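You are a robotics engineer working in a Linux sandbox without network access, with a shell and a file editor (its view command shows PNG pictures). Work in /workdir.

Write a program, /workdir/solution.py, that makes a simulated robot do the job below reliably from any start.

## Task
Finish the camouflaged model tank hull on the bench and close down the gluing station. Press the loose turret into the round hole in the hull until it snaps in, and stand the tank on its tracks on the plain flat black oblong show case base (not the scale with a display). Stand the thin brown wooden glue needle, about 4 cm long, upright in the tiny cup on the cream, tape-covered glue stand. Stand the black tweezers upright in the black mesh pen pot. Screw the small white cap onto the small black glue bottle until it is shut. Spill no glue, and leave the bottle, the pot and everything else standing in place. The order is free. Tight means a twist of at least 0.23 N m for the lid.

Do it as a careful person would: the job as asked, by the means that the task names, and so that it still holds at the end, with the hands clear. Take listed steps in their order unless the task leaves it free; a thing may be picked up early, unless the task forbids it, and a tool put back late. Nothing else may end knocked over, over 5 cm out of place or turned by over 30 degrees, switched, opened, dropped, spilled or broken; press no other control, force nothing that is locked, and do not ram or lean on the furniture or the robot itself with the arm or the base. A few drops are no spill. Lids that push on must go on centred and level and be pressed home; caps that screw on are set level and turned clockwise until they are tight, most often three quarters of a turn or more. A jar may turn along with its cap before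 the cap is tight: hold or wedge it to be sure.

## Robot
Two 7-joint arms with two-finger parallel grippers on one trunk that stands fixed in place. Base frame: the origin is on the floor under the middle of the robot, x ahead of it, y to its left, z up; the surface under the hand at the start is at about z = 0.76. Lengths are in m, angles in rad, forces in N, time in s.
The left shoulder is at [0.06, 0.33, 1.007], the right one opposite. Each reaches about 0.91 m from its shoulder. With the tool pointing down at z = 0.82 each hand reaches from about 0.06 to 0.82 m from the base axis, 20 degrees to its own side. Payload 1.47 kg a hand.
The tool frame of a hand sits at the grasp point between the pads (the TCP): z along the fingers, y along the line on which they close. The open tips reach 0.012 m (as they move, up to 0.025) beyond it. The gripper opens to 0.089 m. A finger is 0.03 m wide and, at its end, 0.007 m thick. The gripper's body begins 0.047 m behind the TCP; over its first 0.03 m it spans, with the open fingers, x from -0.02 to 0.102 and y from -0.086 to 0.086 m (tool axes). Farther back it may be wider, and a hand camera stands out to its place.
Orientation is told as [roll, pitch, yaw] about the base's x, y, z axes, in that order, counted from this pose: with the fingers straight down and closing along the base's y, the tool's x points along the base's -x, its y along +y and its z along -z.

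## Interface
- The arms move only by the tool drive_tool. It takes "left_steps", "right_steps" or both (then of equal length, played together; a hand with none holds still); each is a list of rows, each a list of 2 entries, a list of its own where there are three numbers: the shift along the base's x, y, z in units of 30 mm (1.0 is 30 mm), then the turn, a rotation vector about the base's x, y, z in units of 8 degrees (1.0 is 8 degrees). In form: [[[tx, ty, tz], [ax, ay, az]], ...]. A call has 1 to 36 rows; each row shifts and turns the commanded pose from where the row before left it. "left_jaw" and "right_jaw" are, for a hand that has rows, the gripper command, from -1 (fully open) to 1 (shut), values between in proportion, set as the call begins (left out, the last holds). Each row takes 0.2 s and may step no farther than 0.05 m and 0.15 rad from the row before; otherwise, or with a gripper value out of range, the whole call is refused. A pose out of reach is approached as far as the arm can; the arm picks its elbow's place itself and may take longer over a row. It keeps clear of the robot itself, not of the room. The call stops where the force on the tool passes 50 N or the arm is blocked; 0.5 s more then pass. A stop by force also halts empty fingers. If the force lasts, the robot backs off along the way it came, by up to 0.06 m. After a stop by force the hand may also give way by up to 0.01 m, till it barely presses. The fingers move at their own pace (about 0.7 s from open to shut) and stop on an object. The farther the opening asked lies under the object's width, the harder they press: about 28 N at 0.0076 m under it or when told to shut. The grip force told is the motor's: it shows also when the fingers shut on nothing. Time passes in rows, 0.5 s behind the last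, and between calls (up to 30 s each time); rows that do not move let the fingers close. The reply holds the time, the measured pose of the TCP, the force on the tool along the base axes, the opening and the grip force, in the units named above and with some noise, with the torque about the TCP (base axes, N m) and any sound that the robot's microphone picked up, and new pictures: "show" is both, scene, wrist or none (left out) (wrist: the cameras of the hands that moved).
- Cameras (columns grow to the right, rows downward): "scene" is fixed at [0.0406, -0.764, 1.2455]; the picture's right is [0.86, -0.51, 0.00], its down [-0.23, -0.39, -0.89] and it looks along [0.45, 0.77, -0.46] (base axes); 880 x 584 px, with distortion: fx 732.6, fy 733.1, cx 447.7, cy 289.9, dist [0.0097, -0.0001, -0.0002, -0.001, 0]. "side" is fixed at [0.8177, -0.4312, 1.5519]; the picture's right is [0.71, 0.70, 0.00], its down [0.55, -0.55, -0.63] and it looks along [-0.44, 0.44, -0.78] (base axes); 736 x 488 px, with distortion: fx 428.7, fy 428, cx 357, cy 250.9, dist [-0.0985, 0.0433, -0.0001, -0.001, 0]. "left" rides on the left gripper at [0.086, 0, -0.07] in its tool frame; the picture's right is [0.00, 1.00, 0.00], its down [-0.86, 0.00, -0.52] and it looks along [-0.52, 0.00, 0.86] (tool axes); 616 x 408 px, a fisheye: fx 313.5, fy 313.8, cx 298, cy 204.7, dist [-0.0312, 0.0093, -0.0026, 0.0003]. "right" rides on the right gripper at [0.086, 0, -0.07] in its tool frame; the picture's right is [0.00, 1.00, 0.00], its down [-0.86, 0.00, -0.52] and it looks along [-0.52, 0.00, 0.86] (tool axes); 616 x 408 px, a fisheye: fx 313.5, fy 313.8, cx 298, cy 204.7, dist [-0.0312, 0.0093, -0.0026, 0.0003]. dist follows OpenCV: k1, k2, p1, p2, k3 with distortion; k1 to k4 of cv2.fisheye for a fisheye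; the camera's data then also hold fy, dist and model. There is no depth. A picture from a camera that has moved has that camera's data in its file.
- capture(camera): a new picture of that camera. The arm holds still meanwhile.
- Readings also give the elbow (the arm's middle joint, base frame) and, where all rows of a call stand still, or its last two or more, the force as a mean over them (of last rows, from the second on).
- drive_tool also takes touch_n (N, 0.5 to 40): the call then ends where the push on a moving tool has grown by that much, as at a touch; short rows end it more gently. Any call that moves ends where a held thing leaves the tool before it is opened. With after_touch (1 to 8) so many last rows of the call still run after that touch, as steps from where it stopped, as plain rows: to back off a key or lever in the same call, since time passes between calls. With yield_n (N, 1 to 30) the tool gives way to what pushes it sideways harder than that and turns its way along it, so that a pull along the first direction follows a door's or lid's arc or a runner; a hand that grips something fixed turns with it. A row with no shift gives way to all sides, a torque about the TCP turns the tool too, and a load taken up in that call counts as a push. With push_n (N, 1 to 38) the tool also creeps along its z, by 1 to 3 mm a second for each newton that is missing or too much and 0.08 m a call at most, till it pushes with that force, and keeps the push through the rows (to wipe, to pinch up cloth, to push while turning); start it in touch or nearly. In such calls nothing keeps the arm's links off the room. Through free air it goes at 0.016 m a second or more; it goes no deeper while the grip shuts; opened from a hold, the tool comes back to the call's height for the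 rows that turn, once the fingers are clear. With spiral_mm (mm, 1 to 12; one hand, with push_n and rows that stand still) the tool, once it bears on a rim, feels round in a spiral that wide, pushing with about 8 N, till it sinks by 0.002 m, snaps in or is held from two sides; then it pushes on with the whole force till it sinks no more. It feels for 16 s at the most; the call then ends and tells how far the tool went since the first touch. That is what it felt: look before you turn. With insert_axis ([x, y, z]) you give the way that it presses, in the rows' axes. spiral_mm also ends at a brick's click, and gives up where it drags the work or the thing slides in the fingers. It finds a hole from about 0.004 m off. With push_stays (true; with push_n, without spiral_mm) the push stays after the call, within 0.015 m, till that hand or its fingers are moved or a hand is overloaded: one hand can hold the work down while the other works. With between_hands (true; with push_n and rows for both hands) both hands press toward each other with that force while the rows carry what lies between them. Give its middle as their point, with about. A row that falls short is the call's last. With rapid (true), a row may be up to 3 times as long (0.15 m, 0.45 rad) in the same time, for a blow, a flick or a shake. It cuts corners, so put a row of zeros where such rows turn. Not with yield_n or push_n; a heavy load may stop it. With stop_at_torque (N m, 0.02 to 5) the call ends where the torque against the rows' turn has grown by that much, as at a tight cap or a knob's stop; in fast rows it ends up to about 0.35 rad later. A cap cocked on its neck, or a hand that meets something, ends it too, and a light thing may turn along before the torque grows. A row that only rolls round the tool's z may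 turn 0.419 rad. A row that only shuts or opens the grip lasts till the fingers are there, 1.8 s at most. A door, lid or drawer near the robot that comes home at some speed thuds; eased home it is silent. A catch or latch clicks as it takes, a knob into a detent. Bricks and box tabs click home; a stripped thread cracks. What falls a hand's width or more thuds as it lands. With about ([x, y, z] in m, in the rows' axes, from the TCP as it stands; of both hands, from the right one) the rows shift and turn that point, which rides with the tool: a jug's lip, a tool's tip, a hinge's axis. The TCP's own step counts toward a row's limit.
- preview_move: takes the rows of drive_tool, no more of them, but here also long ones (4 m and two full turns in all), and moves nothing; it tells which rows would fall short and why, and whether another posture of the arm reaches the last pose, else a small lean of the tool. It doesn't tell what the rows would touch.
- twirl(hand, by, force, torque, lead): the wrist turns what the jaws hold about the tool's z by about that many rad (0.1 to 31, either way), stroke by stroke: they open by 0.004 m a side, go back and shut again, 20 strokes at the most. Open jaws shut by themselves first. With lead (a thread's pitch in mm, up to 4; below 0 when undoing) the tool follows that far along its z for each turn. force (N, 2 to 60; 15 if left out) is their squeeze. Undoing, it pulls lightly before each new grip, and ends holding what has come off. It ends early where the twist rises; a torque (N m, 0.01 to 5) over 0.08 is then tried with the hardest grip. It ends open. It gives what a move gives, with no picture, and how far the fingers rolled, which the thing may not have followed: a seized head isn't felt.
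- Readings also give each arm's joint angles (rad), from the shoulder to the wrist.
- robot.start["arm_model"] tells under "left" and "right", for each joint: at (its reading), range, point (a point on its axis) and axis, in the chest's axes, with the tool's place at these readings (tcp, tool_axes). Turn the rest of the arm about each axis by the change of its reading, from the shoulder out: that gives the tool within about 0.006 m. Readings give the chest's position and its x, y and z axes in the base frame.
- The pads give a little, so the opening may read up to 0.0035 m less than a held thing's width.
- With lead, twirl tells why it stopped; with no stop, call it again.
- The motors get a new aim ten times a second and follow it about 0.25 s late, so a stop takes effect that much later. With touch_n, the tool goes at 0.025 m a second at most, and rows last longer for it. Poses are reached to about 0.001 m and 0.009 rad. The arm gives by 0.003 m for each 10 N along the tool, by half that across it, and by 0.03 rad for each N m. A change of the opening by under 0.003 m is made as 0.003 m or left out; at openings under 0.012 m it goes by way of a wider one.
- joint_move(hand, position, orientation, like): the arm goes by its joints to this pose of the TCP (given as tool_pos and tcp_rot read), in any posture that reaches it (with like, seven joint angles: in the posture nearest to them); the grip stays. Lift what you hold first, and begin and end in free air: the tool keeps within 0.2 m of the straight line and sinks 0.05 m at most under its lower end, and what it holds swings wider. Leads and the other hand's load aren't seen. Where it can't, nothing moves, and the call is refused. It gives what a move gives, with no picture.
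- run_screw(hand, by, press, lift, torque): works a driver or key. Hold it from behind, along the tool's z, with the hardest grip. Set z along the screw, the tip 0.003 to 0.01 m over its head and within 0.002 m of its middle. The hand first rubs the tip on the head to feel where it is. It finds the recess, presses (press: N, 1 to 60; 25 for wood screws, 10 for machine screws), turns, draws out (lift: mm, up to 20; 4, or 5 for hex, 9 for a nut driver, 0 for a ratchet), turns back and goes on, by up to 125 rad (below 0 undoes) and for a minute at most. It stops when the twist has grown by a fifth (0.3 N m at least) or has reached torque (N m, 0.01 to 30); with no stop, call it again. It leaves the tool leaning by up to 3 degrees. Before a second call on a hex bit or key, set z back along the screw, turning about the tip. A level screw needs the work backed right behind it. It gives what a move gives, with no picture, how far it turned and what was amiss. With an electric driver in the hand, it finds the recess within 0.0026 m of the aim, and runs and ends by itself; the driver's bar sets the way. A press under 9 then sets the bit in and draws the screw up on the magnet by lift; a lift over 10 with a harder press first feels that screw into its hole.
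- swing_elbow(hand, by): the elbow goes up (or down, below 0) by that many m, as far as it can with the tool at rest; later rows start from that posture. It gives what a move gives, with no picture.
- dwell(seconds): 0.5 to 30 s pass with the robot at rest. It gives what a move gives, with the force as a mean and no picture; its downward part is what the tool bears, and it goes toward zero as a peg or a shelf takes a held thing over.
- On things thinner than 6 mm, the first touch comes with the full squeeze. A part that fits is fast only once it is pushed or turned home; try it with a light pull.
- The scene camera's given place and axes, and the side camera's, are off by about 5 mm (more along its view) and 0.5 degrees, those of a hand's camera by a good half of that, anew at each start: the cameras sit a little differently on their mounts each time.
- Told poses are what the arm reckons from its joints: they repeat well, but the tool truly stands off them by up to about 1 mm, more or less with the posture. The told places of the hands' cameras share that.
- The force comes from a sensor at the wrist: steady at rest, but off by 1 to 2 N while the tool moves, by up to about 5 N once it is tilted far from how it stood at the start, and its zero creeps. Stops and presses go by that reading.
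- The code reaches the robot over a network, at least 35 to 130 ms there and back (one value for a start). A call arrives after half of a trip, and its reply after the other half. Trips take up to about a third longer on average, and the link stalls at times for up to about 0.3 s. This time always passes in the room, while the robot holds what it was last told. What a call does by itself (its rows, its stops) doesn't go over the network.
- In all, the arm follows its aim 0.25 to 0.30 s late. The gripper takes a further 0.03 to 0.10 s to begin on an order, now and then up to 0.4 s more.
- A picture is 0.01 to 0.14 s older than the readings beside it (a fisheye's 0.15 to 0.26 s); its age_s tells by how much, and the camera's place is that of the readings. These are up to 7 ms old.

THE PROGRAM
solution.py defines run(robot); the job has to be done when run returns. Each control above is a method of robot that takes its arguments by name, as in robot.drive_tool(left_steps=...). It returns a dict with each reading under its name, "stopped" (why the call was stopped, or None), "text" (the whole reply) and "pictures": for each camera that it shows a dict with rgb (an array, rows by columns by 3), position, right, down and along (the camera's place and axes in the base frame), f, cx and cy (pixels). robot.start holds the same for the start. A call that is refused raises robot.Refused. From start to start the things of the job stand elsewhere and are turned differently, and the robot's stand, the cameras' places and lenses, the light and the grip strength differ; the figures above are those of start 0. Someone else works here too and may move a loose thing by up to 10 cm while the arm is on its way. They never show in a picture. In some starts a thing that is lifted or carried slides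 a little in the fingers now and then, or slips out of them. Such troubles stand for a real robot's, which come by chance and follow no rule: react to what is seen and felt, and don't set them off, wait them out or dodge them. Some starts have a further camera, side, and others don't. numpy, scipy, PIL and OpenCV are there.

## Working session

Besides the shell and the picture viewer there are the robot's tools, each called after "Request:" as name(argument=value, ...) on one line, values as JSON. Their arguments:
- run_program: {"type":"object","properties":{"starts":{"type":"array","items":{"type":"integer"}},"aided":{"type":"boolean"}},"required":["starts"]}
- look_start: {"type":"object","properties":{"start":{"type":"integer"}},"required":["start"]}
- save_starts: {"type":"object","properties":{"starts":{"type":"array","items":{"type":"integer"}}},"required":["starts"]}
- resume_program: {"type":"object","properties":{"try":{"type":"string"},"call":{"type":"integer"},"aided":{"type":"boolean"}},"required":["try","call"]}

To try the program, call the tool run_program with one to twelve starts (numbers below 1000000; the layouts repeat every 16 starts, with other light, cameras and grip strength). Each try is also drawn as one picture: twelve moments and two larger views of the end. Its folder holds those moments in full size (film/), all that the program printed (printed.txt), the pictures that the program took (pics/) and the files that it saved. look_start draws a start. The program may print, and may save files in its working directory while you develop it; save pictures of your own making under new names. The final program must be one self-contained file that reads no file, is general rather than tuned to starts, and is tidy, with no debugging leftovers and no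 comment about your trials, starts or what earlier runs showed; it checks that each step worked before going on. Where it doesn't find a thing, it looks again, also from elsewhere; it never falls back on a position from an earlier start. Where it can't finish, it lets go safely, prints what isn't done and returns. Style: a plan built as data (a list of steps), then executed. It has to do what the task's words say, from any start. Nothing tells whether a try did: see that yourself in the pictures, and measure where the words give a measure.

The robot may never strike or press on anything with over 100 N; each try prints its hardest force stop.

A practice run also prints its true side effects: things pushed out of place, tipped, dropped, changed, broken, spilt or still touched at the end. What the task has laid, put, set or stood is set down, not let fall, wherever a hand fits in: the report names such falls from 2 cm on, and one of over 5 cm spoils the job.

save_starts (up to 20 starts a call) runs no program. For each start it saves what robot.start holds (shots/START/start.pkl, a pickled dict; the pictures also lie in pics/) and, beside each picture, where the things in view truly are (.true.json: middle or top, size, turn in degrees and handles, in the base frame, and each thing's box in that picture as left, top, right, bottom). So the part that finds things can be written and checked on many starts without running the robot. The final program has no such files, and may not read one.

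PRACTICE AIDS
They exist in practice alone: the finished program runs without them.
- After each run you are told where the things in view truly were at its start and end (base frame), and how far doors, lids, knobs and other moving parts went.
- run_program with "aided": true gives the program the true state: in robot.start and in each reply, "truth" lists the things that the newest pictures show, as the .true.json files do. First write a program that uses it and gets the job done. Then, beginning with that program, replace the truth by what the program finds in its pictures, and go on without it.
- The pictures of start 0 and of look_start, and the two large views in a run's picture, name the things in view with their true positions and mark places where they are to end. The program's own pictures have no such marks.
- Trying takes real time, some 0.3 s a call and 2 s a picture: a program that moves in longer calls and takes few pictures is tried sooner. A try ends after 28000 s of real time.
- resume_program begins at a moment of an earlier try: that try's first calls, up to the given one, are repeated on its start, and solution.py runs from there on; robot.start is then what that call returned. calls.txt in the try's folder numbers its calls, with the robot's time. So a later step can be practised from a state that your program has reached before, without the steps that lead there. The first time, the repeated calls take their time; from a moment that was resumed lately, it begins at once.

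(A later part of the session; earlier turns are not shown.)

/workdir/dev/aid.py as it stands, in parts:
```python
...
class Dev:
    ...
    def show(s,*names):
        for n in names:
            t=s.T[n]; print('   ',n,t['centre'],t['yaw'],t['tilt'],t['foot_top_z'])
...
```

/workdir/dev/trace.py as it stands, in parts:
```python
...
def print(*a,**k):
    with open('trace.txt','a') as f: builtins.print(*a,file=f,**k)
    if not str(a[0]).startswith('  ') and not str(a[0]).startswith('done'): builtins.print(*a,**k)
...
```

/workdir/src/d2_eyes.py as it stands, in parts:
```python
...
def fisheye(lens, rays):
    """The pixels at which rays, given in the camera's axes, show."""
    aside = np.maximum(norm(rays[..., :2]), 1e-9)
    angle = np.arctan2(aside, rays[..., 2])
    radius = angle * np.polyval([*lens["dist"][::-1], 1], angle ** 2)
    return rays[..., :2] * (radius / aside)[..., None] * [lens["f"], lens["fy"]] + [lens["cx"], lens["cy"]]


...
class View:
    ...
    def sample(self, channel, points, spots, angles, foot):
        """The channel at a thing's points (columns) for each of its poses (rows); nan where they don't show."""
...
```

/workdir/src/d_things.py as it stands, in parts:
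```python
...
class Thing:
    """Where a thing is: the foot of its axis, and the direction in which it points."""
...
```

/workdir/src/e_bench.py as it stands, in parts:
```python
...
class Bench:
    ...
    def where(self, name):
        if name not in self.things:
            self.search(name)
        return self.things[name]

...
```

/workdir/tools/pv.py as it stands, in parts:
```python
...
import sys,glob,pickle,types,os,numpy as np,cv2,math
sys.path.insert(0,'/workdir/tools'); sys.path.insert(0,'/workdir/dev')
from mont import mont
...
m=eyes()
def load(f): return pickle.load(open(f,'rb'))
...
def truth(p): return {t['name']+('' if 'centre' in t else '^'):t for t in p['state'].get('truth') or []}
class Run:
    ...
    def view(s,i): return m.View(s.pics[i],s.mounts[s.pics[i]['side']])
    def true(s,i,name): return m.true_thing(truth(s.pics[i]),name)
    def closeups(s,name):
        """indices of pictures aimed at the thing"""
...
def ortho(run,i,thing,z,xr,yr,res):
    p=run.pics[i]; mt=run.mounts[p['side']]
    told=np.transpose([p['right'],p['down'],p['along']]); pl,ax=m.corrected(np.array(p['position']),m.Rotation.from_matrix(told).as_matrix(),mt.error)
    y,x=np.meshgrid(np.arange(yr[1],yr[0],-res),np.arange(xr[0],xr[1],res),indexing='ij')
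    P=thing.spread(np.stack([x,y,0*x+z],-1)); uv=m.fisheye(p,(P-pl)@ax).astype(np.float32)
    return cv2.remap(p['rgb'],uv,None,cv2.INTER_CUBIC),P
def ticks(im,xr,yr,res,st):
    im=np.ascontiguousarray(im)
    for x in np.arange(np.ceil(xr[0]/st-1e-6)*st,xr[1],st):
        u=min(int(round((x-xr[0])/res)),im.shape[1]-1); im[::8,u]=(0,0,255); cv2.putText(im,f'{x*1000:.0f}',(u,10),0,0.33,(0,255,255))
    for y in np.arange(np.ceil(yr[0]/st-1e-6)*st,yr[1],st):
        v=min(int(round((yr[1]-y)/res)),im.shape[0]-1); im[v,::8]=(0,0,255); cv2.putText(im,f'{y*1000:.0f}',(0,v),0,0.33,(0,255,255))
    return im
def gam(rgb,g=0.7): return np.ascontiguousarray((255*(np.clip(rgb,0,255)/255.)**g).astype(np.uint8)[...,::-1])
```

Request:
run_program(starts=[18,19,20,24], aided=true)

```text
start 18: the program ran to its end; ended at 438 s after 280 calls; force stops 0; side effects: none; picture: runs/044_start18/film.png
truly, at the start (base frame, m): model tank hull middle [0.396, 0.051, 0.771], turned -95.0 degrees; case top [0.304, 0.191, 0.772], turned 77.0 degrees; glue needle middle [0.323, 0.125, 0.762], turned -90.0 degrees; glue cup top [0.381, -0.041, 0.779], turned -90.0 degrees; black tweezers middle [0.342, -0.275, 0.764], turned -18.0 degrees; pen pot top [0.607, -0.259, 0.764], turned 80.0 degrees; lens glue bottle middle [0.489, 0.08, 0.796], turned 86.0 degrees; show case middle [0.304, 0.191, 0.766], turned 77.0 degrees; dusting brush middle [0.512, 0.345, 0.765], turned -86.0 degrees; nearly empty bag of model parts middle [0.375, 0.354, 0.765]; holographic foil sheet middle [0.395, -0.141, 0.76], its own corners [[0.332, -0.115, 0.76], [0.349, -0.192, 0.765], [0.458, -0.168, 0.76], [0.441, -0.09, 0.76]], 100% lying open; model stowage box middle [0.455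, 0.03, 0.761], turned 20.0 degrees; model hatch middle [0.42, -0.079, 0.765], turned 3.0 degrees; model stowage box middle [0.415, -0.069, 0.766], turned -61.0 degrees; model road wheel middle [0.434, -0.08, 0.766], turned 83.0 degrees; model hatch middle [0.425, -0.071, 0.765], turned -7.0 degrees
truly, at the end (base frame, m): model tank hull middle [0.396, 0.051, 0.771], turned -95.0 degrees; case top [0.304, 0.191, 0.772], turned 77.0 degrees; glue needle middle [0.437, -0.036, 0.762], turned -99.0 degrees; glue cup top [0.381, -0.041, 0.779], turned -90.0 degrees; black tweezers middle [0.623, -0.279, 0.832], turned 114.0 degrees; pen pot top [0.607, -0.259, 0.764], turned 80.0 degrees; lens glue bottle middle [0.489, 0.08, 0.796], turned 86.0 degrees; curing box start button middle [0.545, -0.49, 0.867], slid to -0.0 (shut 0.0, open 0.004); curing box power switch middle [0.545, -0.365, 0.866], turned to 8.0 degrees (shut 8.0, open -8.0); nearly empty bag of model parts middle [0.375, 0.354, 0.765]; curing box cord middle [0.417, -0.624, 0.775]; curing box middle [0.6, -0.43, 0.812], turned -90.0 degrees; curing box drawer middle [0.549, -0.43, 0.782], slid to 0.0 (shut 0.0, open 0.15); model road wheel middle [0.266, -0.218, 0.762], turned 50.0 degrees; model road wheel middle [0.28, -0.216, 0.762], turned 22.0 degrees; dusting brush middle [0.512, 0.345, 0.765], turned -86.0 degrees
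truly, parts that move: curing box start button slides from 0 (shut) to 4 (open) mm: -0 at the start, -0 to -0 on the way, -0 at the end; curing box power switch turns from 8 (shut) to -8 (open) degrees: 8 at the start, 8 to 8 on the way, 8 at the end; zero button slides from 0 (shut) to 4 (open) mm: -0 at the start, -0 to -0 on the way, -0 at the end; count button slides from 0 (shut) to 5 (open) mm: -0 at the start, -0 to -0 on the way, -0 at the end; black tweezers leaf turns from 0 (shut) to 2 (open) degrees: -0 at the start, -0 to 1.9 on the way, -0 at the end; curing box drawer slides from 0 (shut) to 150 (open) mm: 0 at the start, 0 to 0 on the way, 0 at the end; fume fan switch turns from 8 (shut) to -8 (open) degrees: 8 at the start, 8 to 8 on the way, 8 at the end; fan rotor turns from 0 (shut) to 360 (open) degrees: 0 at the start, 0 to 0 on the way, 0 at the end
DROP cap [ 0.508 -0.059  0.868] [120.  -0.] share 0.62 low 0.088
REST cap {'centre': [0.508, -0.057, 0.768], 'size': [0.018, 0.018, 0.016], 'yaw': -85.0, 'tilt': 0, 'foot_top_z': [0.76, 0.776]}
DROP cap [0.493 0.055 0.875] [90.  0.] share 0.86 low 0.095
REST cap {'centre': [0.496, 0.059, 0.768], 'size': [0.018, 0.018, 0.016], 'yaw': -87.0, 'tilt': 0, 'foot_top_z': [0.76, 0.776]}
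DROP needle [ 0.379 -0.015  0.855] [-12.  -3.] share 0.83 low 0.048
REST needle {'centre': [0.437, -0.036, 0.762], 'size': [0.004, 0.003, 0.035], 'yaw': -99.0, 'tilt': 90, 'foot_top_z': [0.759, 0.764]}
setback no arm can get there
DROP turret [0.463 0.11  0.88 ] [-4.  0.] share 0.70 low 0.098
REST turret {'centre': [0.406, 0.118, 0.769], 'size': [0.036, 0.105, 0.018], 'yaw': -95.0, 'tilt': 0, 'foot_top_z': [0.76, 0.778]}
DROP turret [0.422 0.101 0.835] [-5.  0.] share 0.47 low 0.053
REST turret {'centre': [0.393, 0.103, 0.769], 'size': [0.036, 0.105, 0.018], 'yaw': -93.0, 'tilt': 0, 'foot_top_z': [0.76, 0.778]}
setback no arm can get there

start 19: the program ran to its end; ended at 326 s after 212 calls; force stops 0; side effects: none; picture: runs/044_start19/film.png
truly, at the start (base frame, m): model tank hull middle [0.365, 0.127, 0.771], turned 93.0 degrees; case top [0.33, 0.22, 0.772], turned -90.0 degrees; glue needle middle [0.273, 0.125, 0.762], turned -90.0 degrees; glue cup top [0.331, -0.041, 0.779], turned -90.0 degrees; black tweezers middle [0.227, -0.122, 0.764], turned 82.0 degrees; pen pot top [0.651, -0.196, 0.764], turned -66.0 degrees; lens glue bottle middle [0.438, -0.199, 0.796], turned -17.0 degrees; curing box power switch middle [0.495, -0.365, 0.866], turned to 8.0 degrees (shut 8.0, open -8.0); lid middle [0.48, -0.22, 0.768], turned -90.0 degrees; used foil sheet middle [0.36, -0.212, 0.76], its own corners [[0.309, -0.193, 0.76], [0.323, -0.251, 0.76], [0.41, -0.231, 0.76], [0.397, -0.172, 0.76]], 100% lying open; holographic foil sheet middle [0.345, -0.141, 0.76], its own corners [[0.282, -0.115, 0.76], [0.299, -0.192, 0.765], [0.408, -0.168, 0.76], [0.391, -0.09, 0.76]], 100% lying open; curing box middle [0.55, -0.43,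 0.812], turned -90.0 degrees; model road wheel middle [0.384, -0.08, 0.766], turned 83.0 degrees; clear backing film middle [0.288, -0.196, 0.76], its own corners [[0.271, -0.174, 0.76], [0.284, -0.223, 0.76], [0.305, -0.217, 0.76], [0.292, -0.169, 0.76]], 100% lying open; model hatch middle [0.37, -0.079, 0.765], turned 3.0 degrees; curing box start button middle [0.495, -0.49, 0.867], slid to -0.0 (shut 0.0, open 0.004)
truly, at the end (base frame, m): model tank hull middle [0.365, 0.127, 0.771], turned 93.0 degrees; case top [0.332, 0.22, 0.772], turned -90.0 degrees; glue needle middle [0.243, 0.182, 0.762], turned 40.0 degrees; glue cup top [0.331, -0.041, 0.779], turned -90.0 degrees; black tweezers middle [0.655, -0.221, 0.832], turned 90.0 degrees; pen pot top [0.651, -0.196, 0.764], turned -66.0 degrees; lens glue bottle middle [0.438, -0.199, 0.796], turned -17.0 degrees; curing box start button middle [0.495, -0.49, 0.867], slid to -0.0 (shut 0.0, open 0.004); curing box power switch middle [0.495, -0.365, 0.866], turned to 8.0 degrees (shut 8.0, open -8.0); nearly empty bag of model parts middle [0.325, 0.354, 0.765]; curing box middle [0.55, -0.43, 0.812], turned -90.0 degrees; curing box drawer middle [0.499, -0.43, 0.782], slid to 0.0 (shut 0.0, open 0.15); curing box cord middle [0.367, -0.624, 0.775]; dusting brush middle [0.462, 0.345, 0.765], turned -86.0 degrees; inspection card middle [0.49, 0.52, 0.76], turned -97.0 degrees; show case middle [0.332, 0.22, 0.766], turned -90.0 degrees
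truly, parts that move: curing box power switch turns from 8 (shut) to -8 (open) degrees: 8 at the start, 8 to 8 on the way, 8 at the end; curing box start button slides from 0 (shut) to 4 (open) mm: -0 at the start, -0 to -0 on the way, -0 at the end; zero button slides from 0 (shut) to 4 (open) mm: -0 at the start, -0 to -0 on the way, -0 at the end; count button slides from 0 (shut) to 5 (open) mm: -0 at the start, -0 to -0 on the way, -0 at the end; curing box drawer slides from 0 (shut) to 150 (open) mm: 0 at the start, 0 to 0 on the way, 0 at the end; fume fan switch turns from 8 (shut) to -8 (open) degrees: 8 at the start, 8 to 8 on the way, 8 at the end; fan rotor turns from 0 (shut) to 360 (open) degrees: 0 at the start, 0 to 0 on the way, 0 at the end; black tweezers leaf turns from 0 (shut) to 2 (open) degrees: -0 at the start, -0 to -0 on the way, -0 at the end
DROP cap [ 0.478 -0.219  0.88 ] [150.   0.] share 0.68 low 0.100
REST cap {'centre': [0.505, -0.157, 0.769], 'size': [0.018, 0.018, 0.016], 'yaw': -24.0, 'tilt': 90, 'foot_top_z': [0.757, 0.781]}
setback the fingers shut to 0.0000 m, which is not the needle
DROP turret [0.382 0.134 0.835] [-167.    0.] share 0.94 low 0.053
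REST turret {'centre': [0.4, 0.122, 0.799], 'size': [0.036, 0.105, 0.018], 'yaw': 82.0, 'tilt': 19, 'foot_top_z': [0.774, 0.825]}

start 20: the program ran to its end; ended at 430 s after 267 calls; force stops 0; side effects: none; picture: runs/044_start20/film.png
truly, at the start (base frame, m): model tank hull middle [0.409, 0.103, 0.771], turned 19.0 degrees; case top [0.38, 0.22, 0.772], turned -90.0 degrees; glue needle middle [0.323, 0.125, 0.762], turned -90.0 degrees; glue cup top [0.381, -0.041, 0.779], turned -90.0 degrees; black tweezers middle [0.317, -0.26, 0.764], turned 174.0 degrees; pen pot top [0.637, -0.195, 0.764], turned -162.0 degrees; lens glue bottle middle [0.544, -0.172, 0.796], turned -138.0 degrees; curing box power switch middle [0.545, -0.365, 0.866], turned to 8.0 degrees (shut 8.0, open -8.0); lid middle [0.53, -0.22, 0.768], turned -90.0 degrees; used foil sheet middle [0.41, -0.212, 0.76], its own corners [[0.359, -0.193, 0.76], [0.373, -0.251, 0.76], [0.46, -0.231, 0.76], [0.447, -0.172, 0.76]], 100% lying open; curing box start button middle [0.545, -0.49, 0.867], slid to -0.0 (shut 0.0, open 0.004); curing box middle [0.6, -0.43, 0.812], turned -90.0 degrees; pen pot middle [0.637, -0.195, 0.809], turned -162.0 degrees; model stowage box middle [0.455, 0.03, 0.761], turned 20.0 degrees; black tweezers leaf middle [0.325, -0.265, 0.764], turned to -0.0 degrees (shut 0.0, open 2.0); holographic foil sheet middle [0.395, -0.141, 0.76], its own corners [[0.332, -0.115, 0.76], [0.349, -0.192, 0.765], [0.458, -0.168, 0.76], [0.441, -0.09, 0.76]], 100% lying open
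truly, at the end (base frame, m): model tank hull middle [0.409, 0.103, 0.771], turned 19.0 degrees; case top [0.38, 0.22, 0.772], turned -90.0 degrees; glue needle middle [0.379, -0.042, 0.795], turned -88.0 degrees; glue cup top [0.381, -0.041, 0.779], turned -90.0 degrees; black tweezers middle [0.359, -0.222, 0.766], turned 168.0 degrees; pen pot top [0.637, -0.195, 0.764], turned -162.0 degrees; lens glue bottle middle [0.544, -0.172, 0.796], turned -138.0 degrees; curing box start button middle [0.545, -0.49, 0.867], slid to -0.0 (shut 0.0, open 0.004); curing box power switch middle [0.545, -0.365, 0.866], turned to 8.0 degrees (shut 8.0, open -8.0); nearly empty bag of model parts middle [0.375, 0.354, 0.765]; curing box cord middle [0.417, -0.624, 0.775]; curing box middle [0.6, -0.43, 0.812], turned -90.0 degrees; curing box drawer middle [0.549, -0.43, 0.782], slid to 0.0 (shut 0.0, open 0.15); model road wheel middle [0.266, -0.218, 0.762], turned 50.0 degrees; model road wheel middle [0.28, -0.216, 0.762], turned 22.0 degrees; show case middle [0.38, 0.22, 0.766], turned -90.0 degrees
truly, parts that move: curing box power switch turns from 8 (shut) to -8 (open) degrees: 8 at the start, 8 to 8 on the way, 8 at the end; curing box start button slides from 0 (shut) to 4 (open) mm: -0 at the start, -0 to -0 on the way, -0 at the end; black tweezers leaf turns from 0 (shut) to 2 (open) degrees: -0 at the start, -0 to -0 on the way, -0 at the end; zero button slides from 0 (shut) to 4 (open) mm: -0 at the start, -0 to -0 on the way, -0 at the end; count button slides from 0 (shut) to 5 (open) mm: -0 at the start, -0 to -0 on the way, -0 at the end; curing box drawer slides from 0 (shut) to 150 (open) mm: 0 at the start, 0 to 0 on the way, 0 at the end; fume fan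 switch turns from 8 (shut) to -8 (open) degrees: 8 at the start, 8 to 8 on the way, 8 at the end; fan rotor turns from 0 (shut) to 360 (open) degrees: 0 at the start, 0 to 0 on the way, 0 at the end
DROP cap [ 0.53  -0.22   0.839] [60.  0.] share 0.35 low 0.058
REST cap {'centre': [0.531, -0.221, 0.768], 'size': [0.018, 0.018, 0.016], 'yaw': -94.0, 'tilt': 0, 'foot_top_z': [0.76, 0.776]}
DROP cap [ 0.543 -0.177  0.881] [44.  0.] share 0.92 low 0.102
REST cap {'centre': [0.543, -0.209, 0.768], 'size': [0.018, 0.018, 0.016], 'yaw': -90.0, 'tilt': 180, 'foot_top_z': [0.76, 0.776]}
DROP tweezers [ 0.393 -0.262  0.927] [172.  19.] share 0.25 low 0.129
REST tweezers {'centre': [0.359, -0.222, 0.766], 'size': [0.14, 0.004, 0.009], 'yaw': 169.0, 'tilt': 91, 'foot_top_z': [0.761, 0.77]}
setback the fingers shut to 0.0067 m, which is not the tweezers
DROP needle [0.346 0.041 0.847] [-14.  24.] share 0.53 low 0.044
REST needle {'centre': [0.494, 0.02, 0.762], 'size': [0.004, 0.003, 0.035], 'yaw': -96.0, 'tilt': 90, 'foot_top_z': [0.76, 0.763]}
setback no arm can get there
DROP turret [0.659 0.265 0.84 ] [ 0. -0.] share 0.64 low 0.059
could not put the turret back: the turret slipped out of the fingers

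start 24: the program ran to its end; ended at 341 s after 224 calls; force stops 0; side effects: none; picture: runs/044_start24/film.png
truly, at the start (base frame, m): model tank hull middle [0.437, 0.104, 0.771], turned -124.0 degrees; case top [0.38, 0.22, 0.772], turned -90.0 degrees; glue needle middle [0.323, 0.125, 0.762], turned -90.0 degrees; glue cup top [0.381, -0.041, 0.779], turned -90.0 degrees; black tweezers middle [0.297, -0.295, 0.764], turned -30.0 degrees; pen pot top [0.682, -0.25, 0.764], turned -135.0 degrees; lens glue bottle middle [0.539, -0.264, 0.796], turned -6.0 degrees; curing box power switch middle [0.545, -0.365, 0.866], turned to 8.0 degrees (shut 8.0, open -8.0); used foil sheet middle [0.41, -0.212, 0.76], its own corners [[0.359, -0.193, 0.76], [0.373, -0.251, 0.76], [0.46, -0.231, 0.76], [0.447, -0.172, 0.76]], 100% lying open; clear backing film middle [0.338, -0.196, 0.76], its own corners [[0.321, -0.174, 0.76], [0.334, -0.223, 0.76], [0.355, -0.217, 0.76], [0.342, -0.169, 0.76]], 100% lying open; holographic foil sheet middle [0.395, -0.141, 0.76], its own corners [[0.332, -0.115, 0.76], [0.349, -0.192, 0.765], [0.458, -0.168, 0.76], [0.441, -0.09, 0.76]], 100% lying open; lid middle [0.53, -0.22, 0.768], turned -90.0 degrees; black tweezers leaf middle [0.292, -0.287, 0.764], turned to -0.0 degrees (shut 0.0, open 2.0); model road wheel middle [0.28, -0.216, 0.762], turned 22.0 degrees; foil snippet middle [0.466, 0.008, 0.76], its own corners [[0.458, 0.017, 0.76], [0.456, 0.001, 0.76], [0.474, -0.001, 0.76], [0.476, 0.015, 0.76]], 100% lying open; model road wheel middle [0.266, -0.218, 0.762], turned 50.0 degrees
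truly, at the end (base frame, m): model tank hull middle [0.436, 0.104, 0.771], turned -124.0 degrees; case top [0.38, 0.22, 0.772], turned -90.0 degrees; glue needle middle [0.381, -0.033, 0.778], turned -107.0 degrees; glue cup top [0.381, -0.041, 0.779], turned -90.0 degrees; black tweezers middle [0.297, -0.295, 0.764], turned -30.0 degrees; pen pot top [0.682, -0.25, 0.764], turned -135.0 degrees; lens glue bottle middle [0.539, -0.264, 0.796], turned -6.0 degrees; curing box start button middle [0.545, -0.49, 0.867], slid to -0.0 (shut 0.0, open 0.004); curing box power switch middle [0.545, -0.365, 0.866], turned to 8.0 degrees (shut 8.0, open -8.0); nearly empty bag of model parts middle [0.375, 0.354, 0.765]; black tweezers leaf middle [0.292, -0.287, 0.764], turned to -0.0 degrees (shut 0.0, open 2.0); curing box cord middle [0.417, -0.624, 0.775]; curing box middle [0.6, -0.43, 0.812], turned -90.0 degrees; curing box drawer middle [0.549, -0.43, 0.782], slid to 0.0 (shut 0.0, open 0.15); model road wheel middle [0.266, -0.218, 0.762], turned 50.0 degrees; model road wheel middle [0.28, -0.216, 0.762], turned 22.0 degrees
truly, parts that move: curing box power switch turns from 8 (shut) to -8 (open) degrees: 8 at the start, 8 to 8 on the way, 8 at the end; black tweezers leaf turns from 0 (shut) to 2 (open) degrees: -0 at the start, -0 to -0 on the way, -0 at the end; curing box start button slides from 0 (shut) to 4 (open) mm: -0 at the start, -0 to -0 on the way, -0 at the end; zero button slides from 0 (shut) to 4 (open) mm: -0 at the start, -0 to -0 on the way, -0 at the end; count button slides from 0 (shut) to 5 (open) mm: -0 at the start, -0 to -0 on the way, -0 at the end; curing box drawer slides from 0 (shut) to 150 (open) mm: 0 at the start, 0 to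 0 on the way, 0 at the end; fume fan switch turns from 8 (shut) to -8 (open) degrees: 8 at the start, 8 to 8 on the way, 8 at the end; fan rotor turns from 0 (shut) to 360 (open) degrees: 0 at the start, 0 to 0 on the way, 0 at the end
DROP cap [ 0.53  -0.222  0.847] [-60.   0.] share 0.11 low 0.068
REST cap {'centre': [0.53, -0.221, 0.768], 'size': [0.018, 0.018, 0.016], 'yaw': -86.0, 'tilt': 0, 'foot_top_z': [0.76, 0.776]}
DROP cap [ 0.53  -0.222  0.869] [-60.   0.] share 0.14 low 0.089
REST cap {'centre': [0.53, -0.22, 0.768], 'size': [0.018, 0.018, 0.016], 'yaw': -88.0, 'tilt': 0, 'foot_top_z': [0.76, 0.776]}
DROP cap [ 0.529 -0.222  0.88 ] [-59.   1.] share 0.17 low 0.100
REST cap {'centre': [0.529, -0.222, 0.768], 'size': [0.018, 0.018, 0.016], 'yaw': -84.0, 'tilt': 0, 'foot_top_z': [0.76, 0.776]}
setback no arm can get there
DROP needle [ 0.39  -0.03   0.857] [-14. -10.] share 0.92 low 0.051
REST needle {'centre': [0.381, -0.033, 0.778], 'size': [0.004, 0.003, 0.035], 'yaw': -107.0, 'tilt': 90, 'foot_top_z': [0.776, 0.781]}
setback no arm can get there
DROP turret [0.449 0.118 0.835] [-32.   0.] share 0.92 low 0.055
REST turret {'centre': [0.41, 0.12, 0.785], 'size': [0.036, 0.105, 0.018], 'yaw': -122.0, 'tilt': 0, 'foot_top_z': [0.777, 0.794]}
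```

```bash
cd /workdir; grep -v "reach ()" runs/044_start19/trace.txt | grep -v "^   found" | grep -B7 -A3 "not the needle" | cut -c1-170; echo; grep -v "reach ()" runs/044_start24/trace.txt | grep -v "^   found" | grep -B3 "no arm" | cut -c1-170; echo;  grep -v "reach ()" runs/044_start20/trace.txt | grep -v "^   found" | grep -B7 -A1 "not the tweezers" | cut -c1-170; grep -h -A2 REST runs/044*/trace.txt | grep located | cut -c1-120 | head -0; for r in runs/044*; do echo $r; grep -A4 "^REST" $r/trace.txt | grep located | cut -c1-100; done
```

```text
   located [19] cup 0.97 [ 0.3324 -0.0407] 0 err [-0.7  0.6] 0.0
   reach ('needle',) right [0.2247 0.1239 0.8261] [ 1. 31.] -> [0.2478 0.1242 0.7846] [ 1. 63.] cost 0.3 cpu 1.2 t 194
   located [20] needle [] None
   reach ('needle',) right [0.2566 0.1587 0.8261] [126.  31.] -> [0.2414 0.1795 0.7861] [126.  57.] cost 4.1 cpu 1.2 t 250
   located [31] needle 0.68 [0.2331 0.1908] 127 err [-16.6  17. ] -6.4
   touch True [0.2392 0.1812 0.791 ] [127.  57.] aim z 0.7821 F [2.7 1.4 1.2] gap 0.0137
   shut right 0.0 [0.2402 0.1808 0.789 ] [127.  57.] F [4.  1.7 3.5]
setback the fingers shut to 0.0000 m, which is not the needle
   reach ('turret',) left [0.6102 0.3064 0.8301] [270.  31.] ->  cost 0.0 cpu 0.2 t 274
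   located [32] turret 0.94 [0.6109 0.2661] -179 err [-0.1 -1.4] -0.2
   reach ('hull',) left [0.3958 0.1562 0.8261] [225.  31.] ->  cost 0.0 cpu 0.1 t 283

   located [24] cap 1.00 [ 0.5286 -0.2227] 0 err [-0.4 -0.7] 0.0
   reach ('tweezers',) right [ 0.5051 -0.3983  0.9011] [270.  31.] ->  cost 0.9 cpu 0.1 t 220
   located [25] tweezers 0.46 [ 0.4982 -0.4384] 93 err [ 201.2 -143.4] 122.9
setback no arm can get there
--
   located [30] needle 0.80 [ 0.3699 -0.0297] -18 err [-0.3 -0. ] -0.6
   reach ('needle',) left [ 0.3968 -0.0029  0.8261] [225.  31.] ->  cost 0.0 cpu 0.2 t 280
   located [31] needle 0.73 [ 0.3719 -0.0302] -18 err [ 1.7 -0.5] -0.6
setback no arm can get there

   located [25] tweezers 0.73 [ 0.3715 -0.2252] 349 err [12.5 -3.2] 179.8
   reach ('pot',) right [ 0.6369 -0.2335  0.8711] [90. 31.] ->  cost 0.5 cpu 0.1 t 249
   located [26] pot 1.00 [ 0.6373 -0.1952] 0 err [ 0.3 -0.2] 0.0
   reach ('tweezers',) right [ 0.4087 -0.2326  0.8261] [529.  31.] -> [ 0.3165 -0.2143  0.7852] [529.   0.] cost 0.0 cpu 2.2 t 259
   located [27] tweezers 0.67 [ 0.3713 -0.226 ] 349 err [12.3 -4. ] 179.7
   touch True [ 0.316  -0.2151  0.786 ] [169.  -0.] aim z 0.7812 F [-0.1  0.3  1.1] gap 0.0197
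   shut right 0.0067 [ 0.316 -0.215  0.786] [169.  -0.] F [-0.3  0.3  0.2]
setback the fingers shut to 0.0067 m, which is not the tweezers
   reach ('needle',) left [0.3358 0.1506 0.8261] [225.  31.] ->  cost 0.0 cpu 0.2 t 279
runs/044_start18
   located [14] cap 0.92 [ 0.5085 -0.0577] 0 err [ 0.5 -0.7] 0.0
   located [19] cap [0.56] None
   located [28] needle 0.65 [ 0.4263 -0.0353] 165 err [ 0.4 -1.1] 174.0
   located [35] turret 0.99 [0.4287 0.1159] -185 err [-3.2  0.2] -0.3
   located [40] turret 0.80 [0.4159 0.102 ] -183 err [-3.1  0.3] 0.1
runs/044_start19
   located [14] cap 0.99 [ 0.5055 -0.1555] 0
   located [36] turret [0.28] None
runs/044_start20
   located [14] cap 1.00 [ 0.5309 -0.2211] 0 err [-0.1 -0.1] 0.0
   located [19] cap 0.76 [ 0.5436 -0.2089] 0
   located [24] tweezers 0.72 [ 0.3712 -0.2249] 349 err [12.2 -2.9] 179.8
   located [32] needle 0.94 [0.4827 0.0197] -4 err [-0.1 -1.5] 2.3
runs/044_start24
   located [14] cap 1.00 [ 0.5293 -0.2215] 0 err [-0.7 -0.5] 0.0
   located [19] cap 1.00 [ 0.53   -0.2206] 0 err [ 0.  -0.6] 0.0
   located [24] cap 1.00 [ 0.5286 -0.2227] 0 err [-0.4 -0.7] 0.0
   located [30] needle 0.80 [ 0.3699 -0.0297] -18 err [-0.3 -0. ] -0.6
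   located [36] turret [] None
```

```bash
cd /workdir; export OMP_NUM_THREADS=1; grep "found" runs/044_start24/trace.txt | cut -c1-120; cat tools/mont.py | head -30; cat > tools/show.py <<'E'
"""show.py run:idx[:half] ... -> view/show.png (centre crops)"""
import sys; sys.path.insert(0,'/workdir/tools')
from pv import *
ims=[]
for a in sys.argv[1:]:
    r,i,*h=a.split(':'); h=int(h[0]) if h else 130
    d=glob.glob('runs/%s_start%s'%tuple(r.split('s')))[0]
    p=load(glob.glob(d+'/%03d_*.pkl'%int(i))[0]); im=p['rgb']; cx,cy=int(p['cx']),int(p['cy'])
    c=im[max(cy-h,0):cy+h,max(cx-h,0):cx+h]; c=cv2.resize(gam(c),(400,400),interpolation=cv2.INTER_CUBIC); cv2.putText(c,a,(4,14),0,0.5,(0,255,255)); ims.append(c)
while len(ims)%min(len(ims),4): ims.append(0*ims[0])
n=min(len(ims),4); cv2.imwrite('view/show.png',np.vstack([np.hstack(ims[k:k+n]) for k in range(0,len(ims),n)]))
E
python tools/show.py 044s19:31:110 044s24:25:190 044s20:24:150 044s18:28:90 044s19:14:60 044s20:19:60 044s18:19:70 044s24:30:90
```

```text
   found curing box 1.00 [ 0.5482 -0.3655] -180 err [ 3.2 -0.5] 0.3
   found bottle 0.78 [ 0.5385 -0.2658] 0 err [-0.5 -1.8] 0.0
   found pot 0.51 [ 0.6817 -0.2504] 0 err [-0.3 -0.4] 0.0
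   found case 0.99 [0.3781 0.2156] -1 err [-1.9 -4.4] -0.8
   found hull 0.80 [0.4311 0.1043] 147 err [-3.  -1.6] 0.8
   found cup 0.89 [ 0.3812 -0.0415] 0 err [-1.9 -0.2] 0.0
   found turret 0.82 [0.6611 0.2665] -179 err [ 0.1 -1. ] 0.1
   found cap 0.76 [ 0.5305 -0.2203] 0 err [ 0.5 -0.3] 0.0
   found tweezers 0.44 [ 0.5051 -0.4363] 93 err [ 208.1 -141.3] 122.7
   found needle 0.77 [0.3099 0.1242] 2 err [-1.9 -0.8] 1.6
import sys,cv2,numpy as np
def mont(files,cols,out,w=None):
    ims=[cv2.imread(f) if isinstance(f,str) else f for f in files]
    if w is None: w=ims[0].shape[1]
    ims=[cv2.resize(i,(w,int(i.shape[0]*w/i.shape[1])),interpolation=cv2.INTER_AREA if i.shape[1]>w else cv2.INTER_CUBIC) for i in ims]
    h=max(i.shape[0] for i in ims)
    ims=[cv2.copyMakeBorder(i,0,h-i.shape[0],0,0,cv2.BORDER_CONSTANT) for i in ims]
    while len(ims)%cols: ims.append(np.zeros_like(ims[0]))
    cv2.imwrite(out,np.vstack([np.hstack(ims[i:i+cols]) for i in range(0,len(ims),cols)]))
if __name__=='__main__':
    mont(sys.argv[4:],int(sys.argv[2]),sys.argv[1],int(sys.argv[3]) or None)
```

View /workdir/view/show.png

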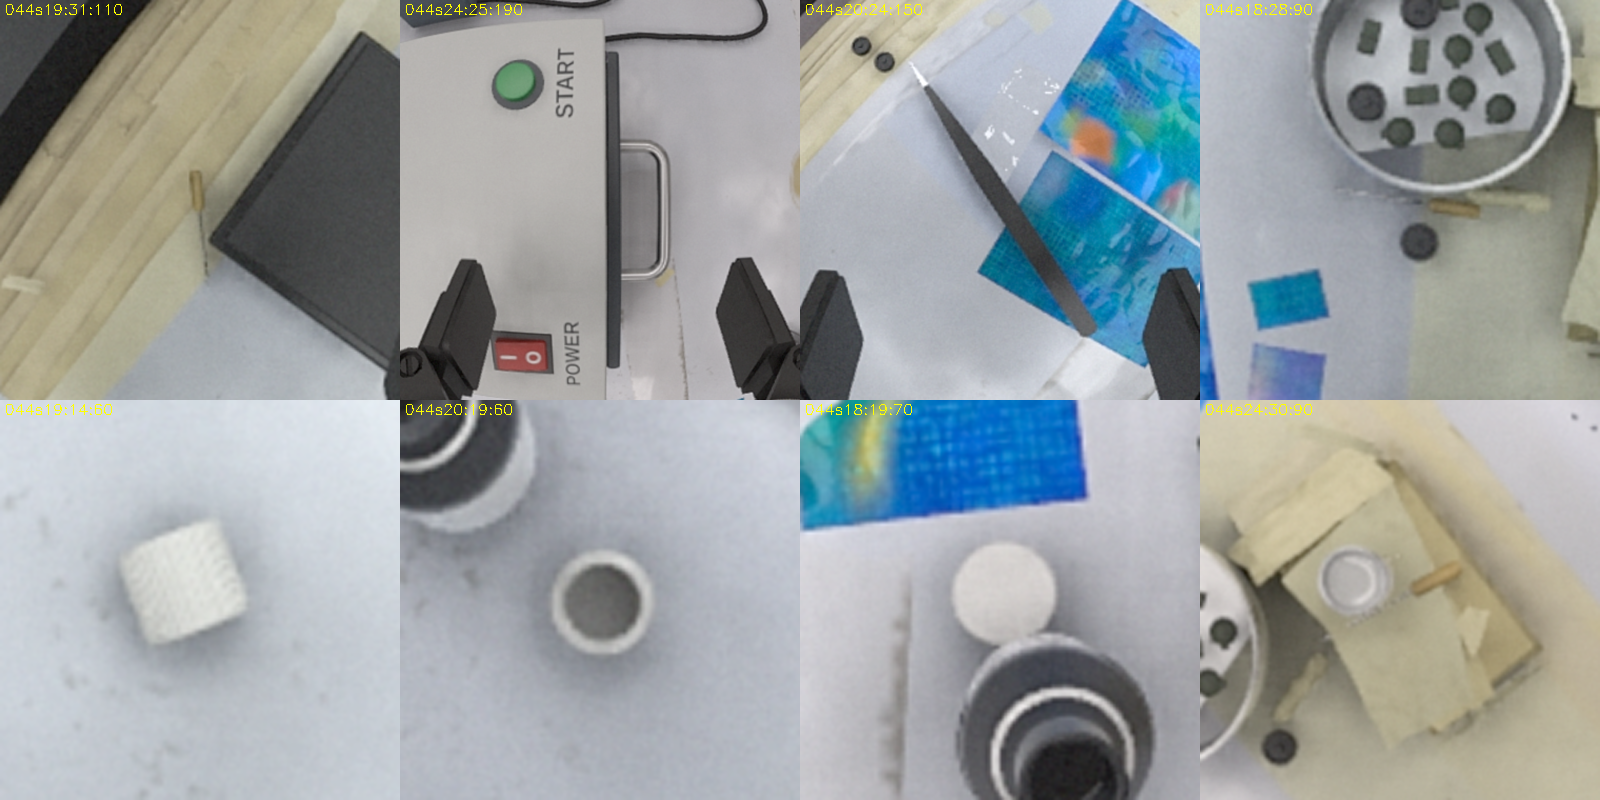

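```bash
cd /workdir; export OMP_NUM_THREADS=1; cat tools/cands.py; cat tools/at.py; cat tools/evs.py; cat tools/evc.py
```

```text
"""cands.py name:run ...: the best candidates of the survey"""
from pv import *
from evc import fix
rows=[]
for a in sys.argv[1:]:
    n,p=a.split(':'); L=m.LOOKS[n]; r=Run('runs/'+p.replace('s','_start')); V=[r.view(i) for i in range(r.n)]; t=fix(n,m.true_thing(r.T0,n)); c=complex(*t.place[:2])
    half={'tweezers':.085,'case':.11,'turret':.085,'hull':.07,'curing box':.17}.get(n,.03); row=[]
    for s in m.ranked(L,V)[:8]:
        th=m.Thing(np.array([s.spot.real,s.spot.imag,L.foot]),s.angle); i=min((i for i in range(r.n) if L.settled(V[i],s.spot,s.angle)),key=lambda i:abs(V[i].spot-s.spot),default=0)
        im=gam(ortho(r,i,th,L.cues[0].points[0,2],(-half,half),(-half*.7,half*.7),half/75)[0])[:104,:149].copy()
        cv2.putText(im,'%.2f %.2f,%.2f'%(s.score,s.spot.real,s.spot.imag),(2,12),0,.42,(0,160,0) if abs(s.spot-c)<.008 else (0,0,255)); row.append(im)
    rows.append(np.hstack(row+[np.zeros((104,149,3),np.uint8)]*(8-len(row))))
cv2.imwrite('view/a.png',np.vstack(rows))
"""at.py name run x y [angle]: cue strengths of the best sighting near a spot in each view that shows it (x='t': true place)"""
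from pv import *
from evc import fix
for a in sys.argv[1:]:
    n,p,*xy=a.split(':'); L=m.LOOKS[n]; r=Run('runs/'+p.replace('s','_start'))
    t=fix(n,m.true_thing(r.T0,n)); c=complex(*map(float,xy)) if xy else complex(*t.place[:2]); o=[]
    for i in list(range(r.n))+([] if xy else r.closeups(n)[:1]):
        v=r.view(i)
        if abs(v.spot-c)<0.3:
            S=L.sightings(v,c,0.008,1) if xy else [L.settled(v,c,t.angle)]
            for s in filter(None,S): o.append('%d d%.2f %.2f %s'%(i,abs(v.spot-c),s.score,np.round([q.strength(v,np.array([s.spot]),np.array([s.angle]),L.foot)[0] for q in L.cues],2)))
    print(a,*o,sep='\n   ')
"""evs.py [names]: survey sightings against the truth"""
from pv import *
import time
from multiprocessing import Pool
from evc import fix
names=sys.argv[1].split(',') if len(sys.argv)>1 else ['cap','bottle','turret','hull','case','tweezers','pot','needle','cup','curing box']
def one(path):
    r=Run(path); V=[r.view(i) for i in range(r.n)]; out={}
    for n in names:
        L=m.LOOKS[n]; t0=time.process_time(); t=fix(n,m.true_thing(r.T0,n)); c=complex(*t.place[:2])
        R=m.ranked(L,V); tr=[s for s in R if abs(s.spot-c)<0.008 and (L.turns==1 or n=='needle' or abs(np.sin((s.angle-t.angle)/(1 if L.reversible else 2)))<0.1)]; fa=[s for s in R if abs(s.spot-c)>=0.008 or s not in tr]
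        out[n]=(tr[0].score if tr else 0,fa[0].score if fa else 0,abs(tr[0].spot-c)*1000 if tr else np.nan,(fa[0].spot if fa else 0),time.process_time()-t0,fa[0].spot-c if fa else 9)
    return out
if __name__=='__main__':
    P=runs(os.environ.get('RUNS','runs/03[015]_start*')); res=Pool(2).map(one,P)
    for n in names:
        a=np.array([[x[n][k] for k in(0,1,2,4)] for x in res],float); k=(a[:,0]-a[:,1]).argsort()[:3]
        print('%-11s true min %.2f med %.2f | false max %.2f med %.2f | err max %.1f | cpu %.1f | worst'%(n,a[:,0].min(),np.median(a[:,0]),a[:,1].max(),np.median(a[:,1]),np.nanmax(a[:,2]),a[:,3].mean()),
              ' '.join('%s %.2f/%.2f@(%.3f,%.3f)%s'%(P[i][5:].replace('_start','s'),a[i,0],a[i,1],np.real(res[i][n][3]),np.imag(res[i][n][3]),'near' if abs(res[i][n][5])<0.03 else '') for i in k))
"""evc.py [names]: close-up sightings against the truth"""
from pv import *
from multiprocessing import Pool
from dataclasses import replace
def fix(n,t):
    if t is None: return t
    if n=='needle': return m.Thing(t.point(-0.01125),t.angle)
    if n=='curing box': return m.Thing(t.spread(np.array([0.055,-0.065,0])),t.angle)
    if n=='cup': return m.Thing(t.place+[0.0021,-0.0003,0],0)
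    return t
names=sys.argv[1].split(',') if len(sys.argv)>1 else ['cap','bottle','capped bottle','turret','hull','tank','tank on its base','case','tweezers','pot','filled pot','needle','cup','filled cup']
CONFUSE={'bottle':'capped bottle','capped bottle':'bottle','hull':'tank','tank':'hull','filled pot':'pot','filled cup':'cup','tank on its base':'case'}
def close(r,n):
    if n=='tank on its base': return [(i,r.true(i,'case')) for i in r.closeups('tank') if r.true(i,'tank').place[2]>0.765]
    if n=='tank': return [(i,r.true(i,n)) for i in r.closeups('tank') if r.true(i,n).place[2]<0.765]
    if 'bottle' in n: return [(i,r.true(i,'bottle')) for i in r.closeups('bottle') if (n!='bottle')==bool(r.true(i,'cap') and r.true(i,'cap').place[2]>0.8)]
    return [(i,fix(n,r.true(i,n))) for i in r.closeups(n)]
def one(path):
    r=Run(path); out={n:[] for n in names}; neg={n:[] for n in names}
    for n in names:
        for wrong,nn in ((0,n),(1,CONFUSE.get(n))):
            for i,t in close(r,nn) if nn else []:
                L=m.LOOKS[n]; c=complex(*t.place[:2]); S=L.sightings(r.view(i),c+0.002,0.025,3)
                if wrong: neg[n].append(S[0].score if S else 0); continue
                if not S: out[n].append((0,np.nan,np.nan,np.nan,np.nan,np.nan,0,path[5:].replace('_start','s')+':%d'%i)); continue
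                s=S[0]; d=s.spot-c; own=d*np.exp(-1j*t.angle); p=r.pics[i]; hd=np.array(p['down']); cam=d/-complex(*hd[:2])
                da=m.wrap(s.angle-t.angle) if not L.reversible else m.wrap(2*(s.angle-t.angle))/2
                alt=[x.score for x in S[1:] if abs(x.spot-s.spot)>0.012 or np.cos(x.angle-s.angle)<0.5 and not L.reversible]
                out[n].append((s.score,own.real*1e3,own.imag*1e3,np.degrees(da)*(L.turns>1 and 'filled' not in n),cam.real*1e3,cam.imag*1e3,max(alt,default=0),path[5:].replace('_start','s')+':%d'%i))
    return out,neg
if __name__=='__main__':
    res=Pool(2).map(one,runs(os.environ.get('RUNS','runs/03[015]_start*')))
    for n in names:
        rows=[x for o,_ in res for x in o[n]]; a=np.array([x[:7] for x in rows],float); neg=[x for _,g in res for x in g[n]]
        e=np.hypot(a[:,1],a[:,2]); k=a[:,0].argmin(); j=np.nanargmax(e)
        print('%-13s n%2d min %.2f (%s) med %.2f alt-gap %.2f (%s) neg %.2f | own %s sd %s | hand %s sd %s | max %.1f (%s) %.0f deg'%(n,len(a),a[k,0],rows[k][7],np.median(a[:,0]),(a[:,0]-a[:,6]).min(),rows[(a[:,0]-a[:,6]).argmin()][7],max(neg,default=0),np.round(np.nanmean(a[:,1:4],0),1),np.round(np.nanstd(a[:,1:4],0),1),np.round(np.nanmean(a[:,4:6],0),1),np.round(np.nanstd(a[:,4:6],0),1),e[j],rows[j][7],np.nanmax(abs(a[:,3]))))
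```

```bash
cd /workdir; export OMP_NUM_THREADS=1; python tools/at.py tweezers:044s24 tweezers:037s24 tweezers:044s24:0.505:-0.436; RUNS='runs/0[34][0-9]_start*' ; ls -d runs/0[34]*/ | while read d; do [ -f $d/009_v.pkl ] && echo -n "$d "; done; echo; cat > /tmp/mos.py <<'E'
import sys; sys.path.insert(0,'/workdir/tools')
from pv import *
r=Run('runs/044_start24'); acc=0; W=0
for i in range(10):
    p=r.pics[i]; im,P=ortho(r,i,m.Thing(np.array([0,0,m.BENCH]),math.pi/2),0,(-0.62,0.62),(-0.85,-0.12),0.001)
    d=np.hypot(P[...,0]-p['position'][0],P[...,1]-p['position'][1]); v=r.view(i)
    ok=np.isfinite(v.sample(0,np.c_[P.reshape(-1,3)[:,:2],np.zeros(P.size//3)].reshape(-1,3)[:1],np.array([0j]),np.zeros(1),m.BENCH)).all() or True
    hid=cv2.remap(r.mounts[p['side']].hidden*255,m.fisheye(p,(P-np.array(p['position']))@np.transpose([p['right'],p['down'],p['along']])).astype(np.float32),None,cv2.INTER_NEAREST,borderValue=255)>0
    w=np.where(hid,1e-30,np.exp(-d/0.01))[...,None]; acc=acc+im*w; W=W+w
cv2.imwrite('view/a.png',gam(acc/W,0.9))
E
python /tmp/mos.py
```

```text
tweezers:044s24
   5 d0.02 0.11 [0.9  0.91 0.17 0.97 0.67 0.86 0.71]
   6 d0.25 0.31 [0.86 0.98 0.61 1.   0.77 0.96 0.77]
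tweezers:037s24
   5 d0.02 0.11 [0.82 0.94 0.01 0.98 0.95 0.93 0.73]
   6 d0.25 0.38 [0.89 0.99 0.67 0.99 0.85 0.97 0.79]
   29 d0.00 0.53 [0.92 0.94 1.   0.96 0.75 0.96 0.86]
tweezers:044s24:0.505:-0.436
   6 d0.03 0.44 [0.86 0.93 1.   0.76 0.92 0.79 1.  ]
runs/030_start1/ runs/031_start2/ runs/031_start3/ runs/031_start5/ runs/031_start6/ runs/032_start5/ runs/035_start10/ runs/035_start11/ runs/035_start12/ runs/035_start13/ runs/035_start14/ runs/035_start15/ runs/035_start4/ runs/035_start5/ runs/035_start6/ runs/035_start7/ runs/035_start8/ runs/035_start9/ runs/037_start18/ runs/037_start19/ runs/037_start20/ runs/037_start21/ runs/037_start22/ runs/037_start23/ runs/037_start24/ runs/037_start25/ runs/042_start22/ runs/042_start23/ runs/042_start25/ runs/042_start29/ runs/044_start18/ runs/044_start19/ runs/044_start20/ runs/044_start24/ 
```

View /workdir/view/a.png

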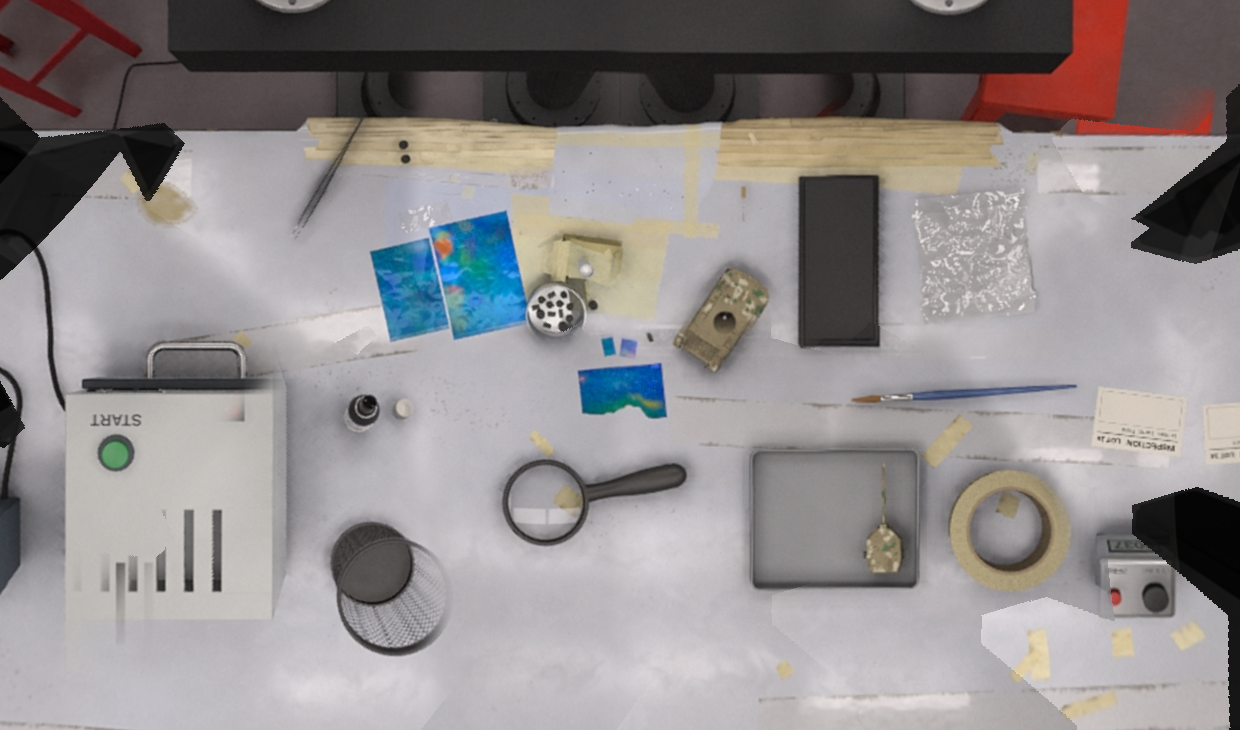

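```bash
cd /workdir; export OMP_NUM_THREADS=1; cat > /tmp/f.py <<'E'
import sys; sys.path.insert(0,'/workdir/tools')
from pv import *
r=Run('runs/044_start20'); T=truth(r.pics[24])['black tweezers']; print(T)
th=m.Thing(np.array([*T['centre'][:2],m.BENCH]),math.radians(T['yaw']))
xr,yr=(-0.08,0.08),(-0.014,0.014)
a=ticks(gam(ortho(r,24,th,0.005,xr,yr,0.000125)[0]),xr,yr,0.000125,0.01)
r2=Run('runs/044_start18'); i=r2.closeups('tweezers')[0]; b=ticks(gam(ortho(r2,i,r2.true(i,'tweezers'),0.004,xr,yr,0.000125)[0]),xr,yr,0.000125,0.01)
r=Run('runs/037_start25'); L=[(i,truth(p)['model turret'],np.hypot(*(np.array(p['position'])-truth(p)['model turret']['centre'])[:2])) for i,p in enumerate(r.pics) if 'model turret' in truth(p) and truth(p)['model turret']['tilt']>100]
L.sort(key=lambda x:x[2]+r.pics[x[0]]['position'][2]); i,T,d=L[0]; print(i,T,d,r.pics[i]['position'],len(L))
xr,yr=(-0.064,0.064),(-0.032,0.032); row=[]
th=m.Thing(np.array([*T['centre'][:2],m.BENCH]),math.radians(T['yaw']-90)); row.append(ticks(gam(ortho(r,i,th,0.014,xr,yr,0.0003)[0]),xr,yr,0.0003,0.01))
for run,i in(('044_start19',36),('044_start24',36)):
    r=Run('runs/'+run); T=truth(r.pics[i])['model turret']; th=m.Thing(np.array([*T['centre'][:2],m.BENCH]),math.radians(T['yaw']-90)); row.append(ticks(gam(ortho(r,i,th,0.032,xr,yr,0.0003)[0]),xr,yr,0.0003,0.01))
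c=np.hstack(row)[:,:1280]
cv2.imwrite('view/a.png',np.vstack([a[:,:1280],b[:,:1280],c]))
E
python /tmp/f.py
```

```text
{'name': 'black tweezers', 'centre': [0.359, -0.222, 0.766], 'size': [0.14, 0.004, 0.009], 'yaw': 169.0, 'tilt': 91, 'foot_top_z': [0.761, 0.77]}
72 {'name': 'model turret', 'centre': [0.366, 0.002, 0.775], 'size': [0.036, 0.105, 0.018], 'yaw': -60.0, 'tilt': 172, 'foot_top_z': [0.76, 0.791]} 0.1870488706194186 [ 0.2662 -0.1562  0.9291] 18
```

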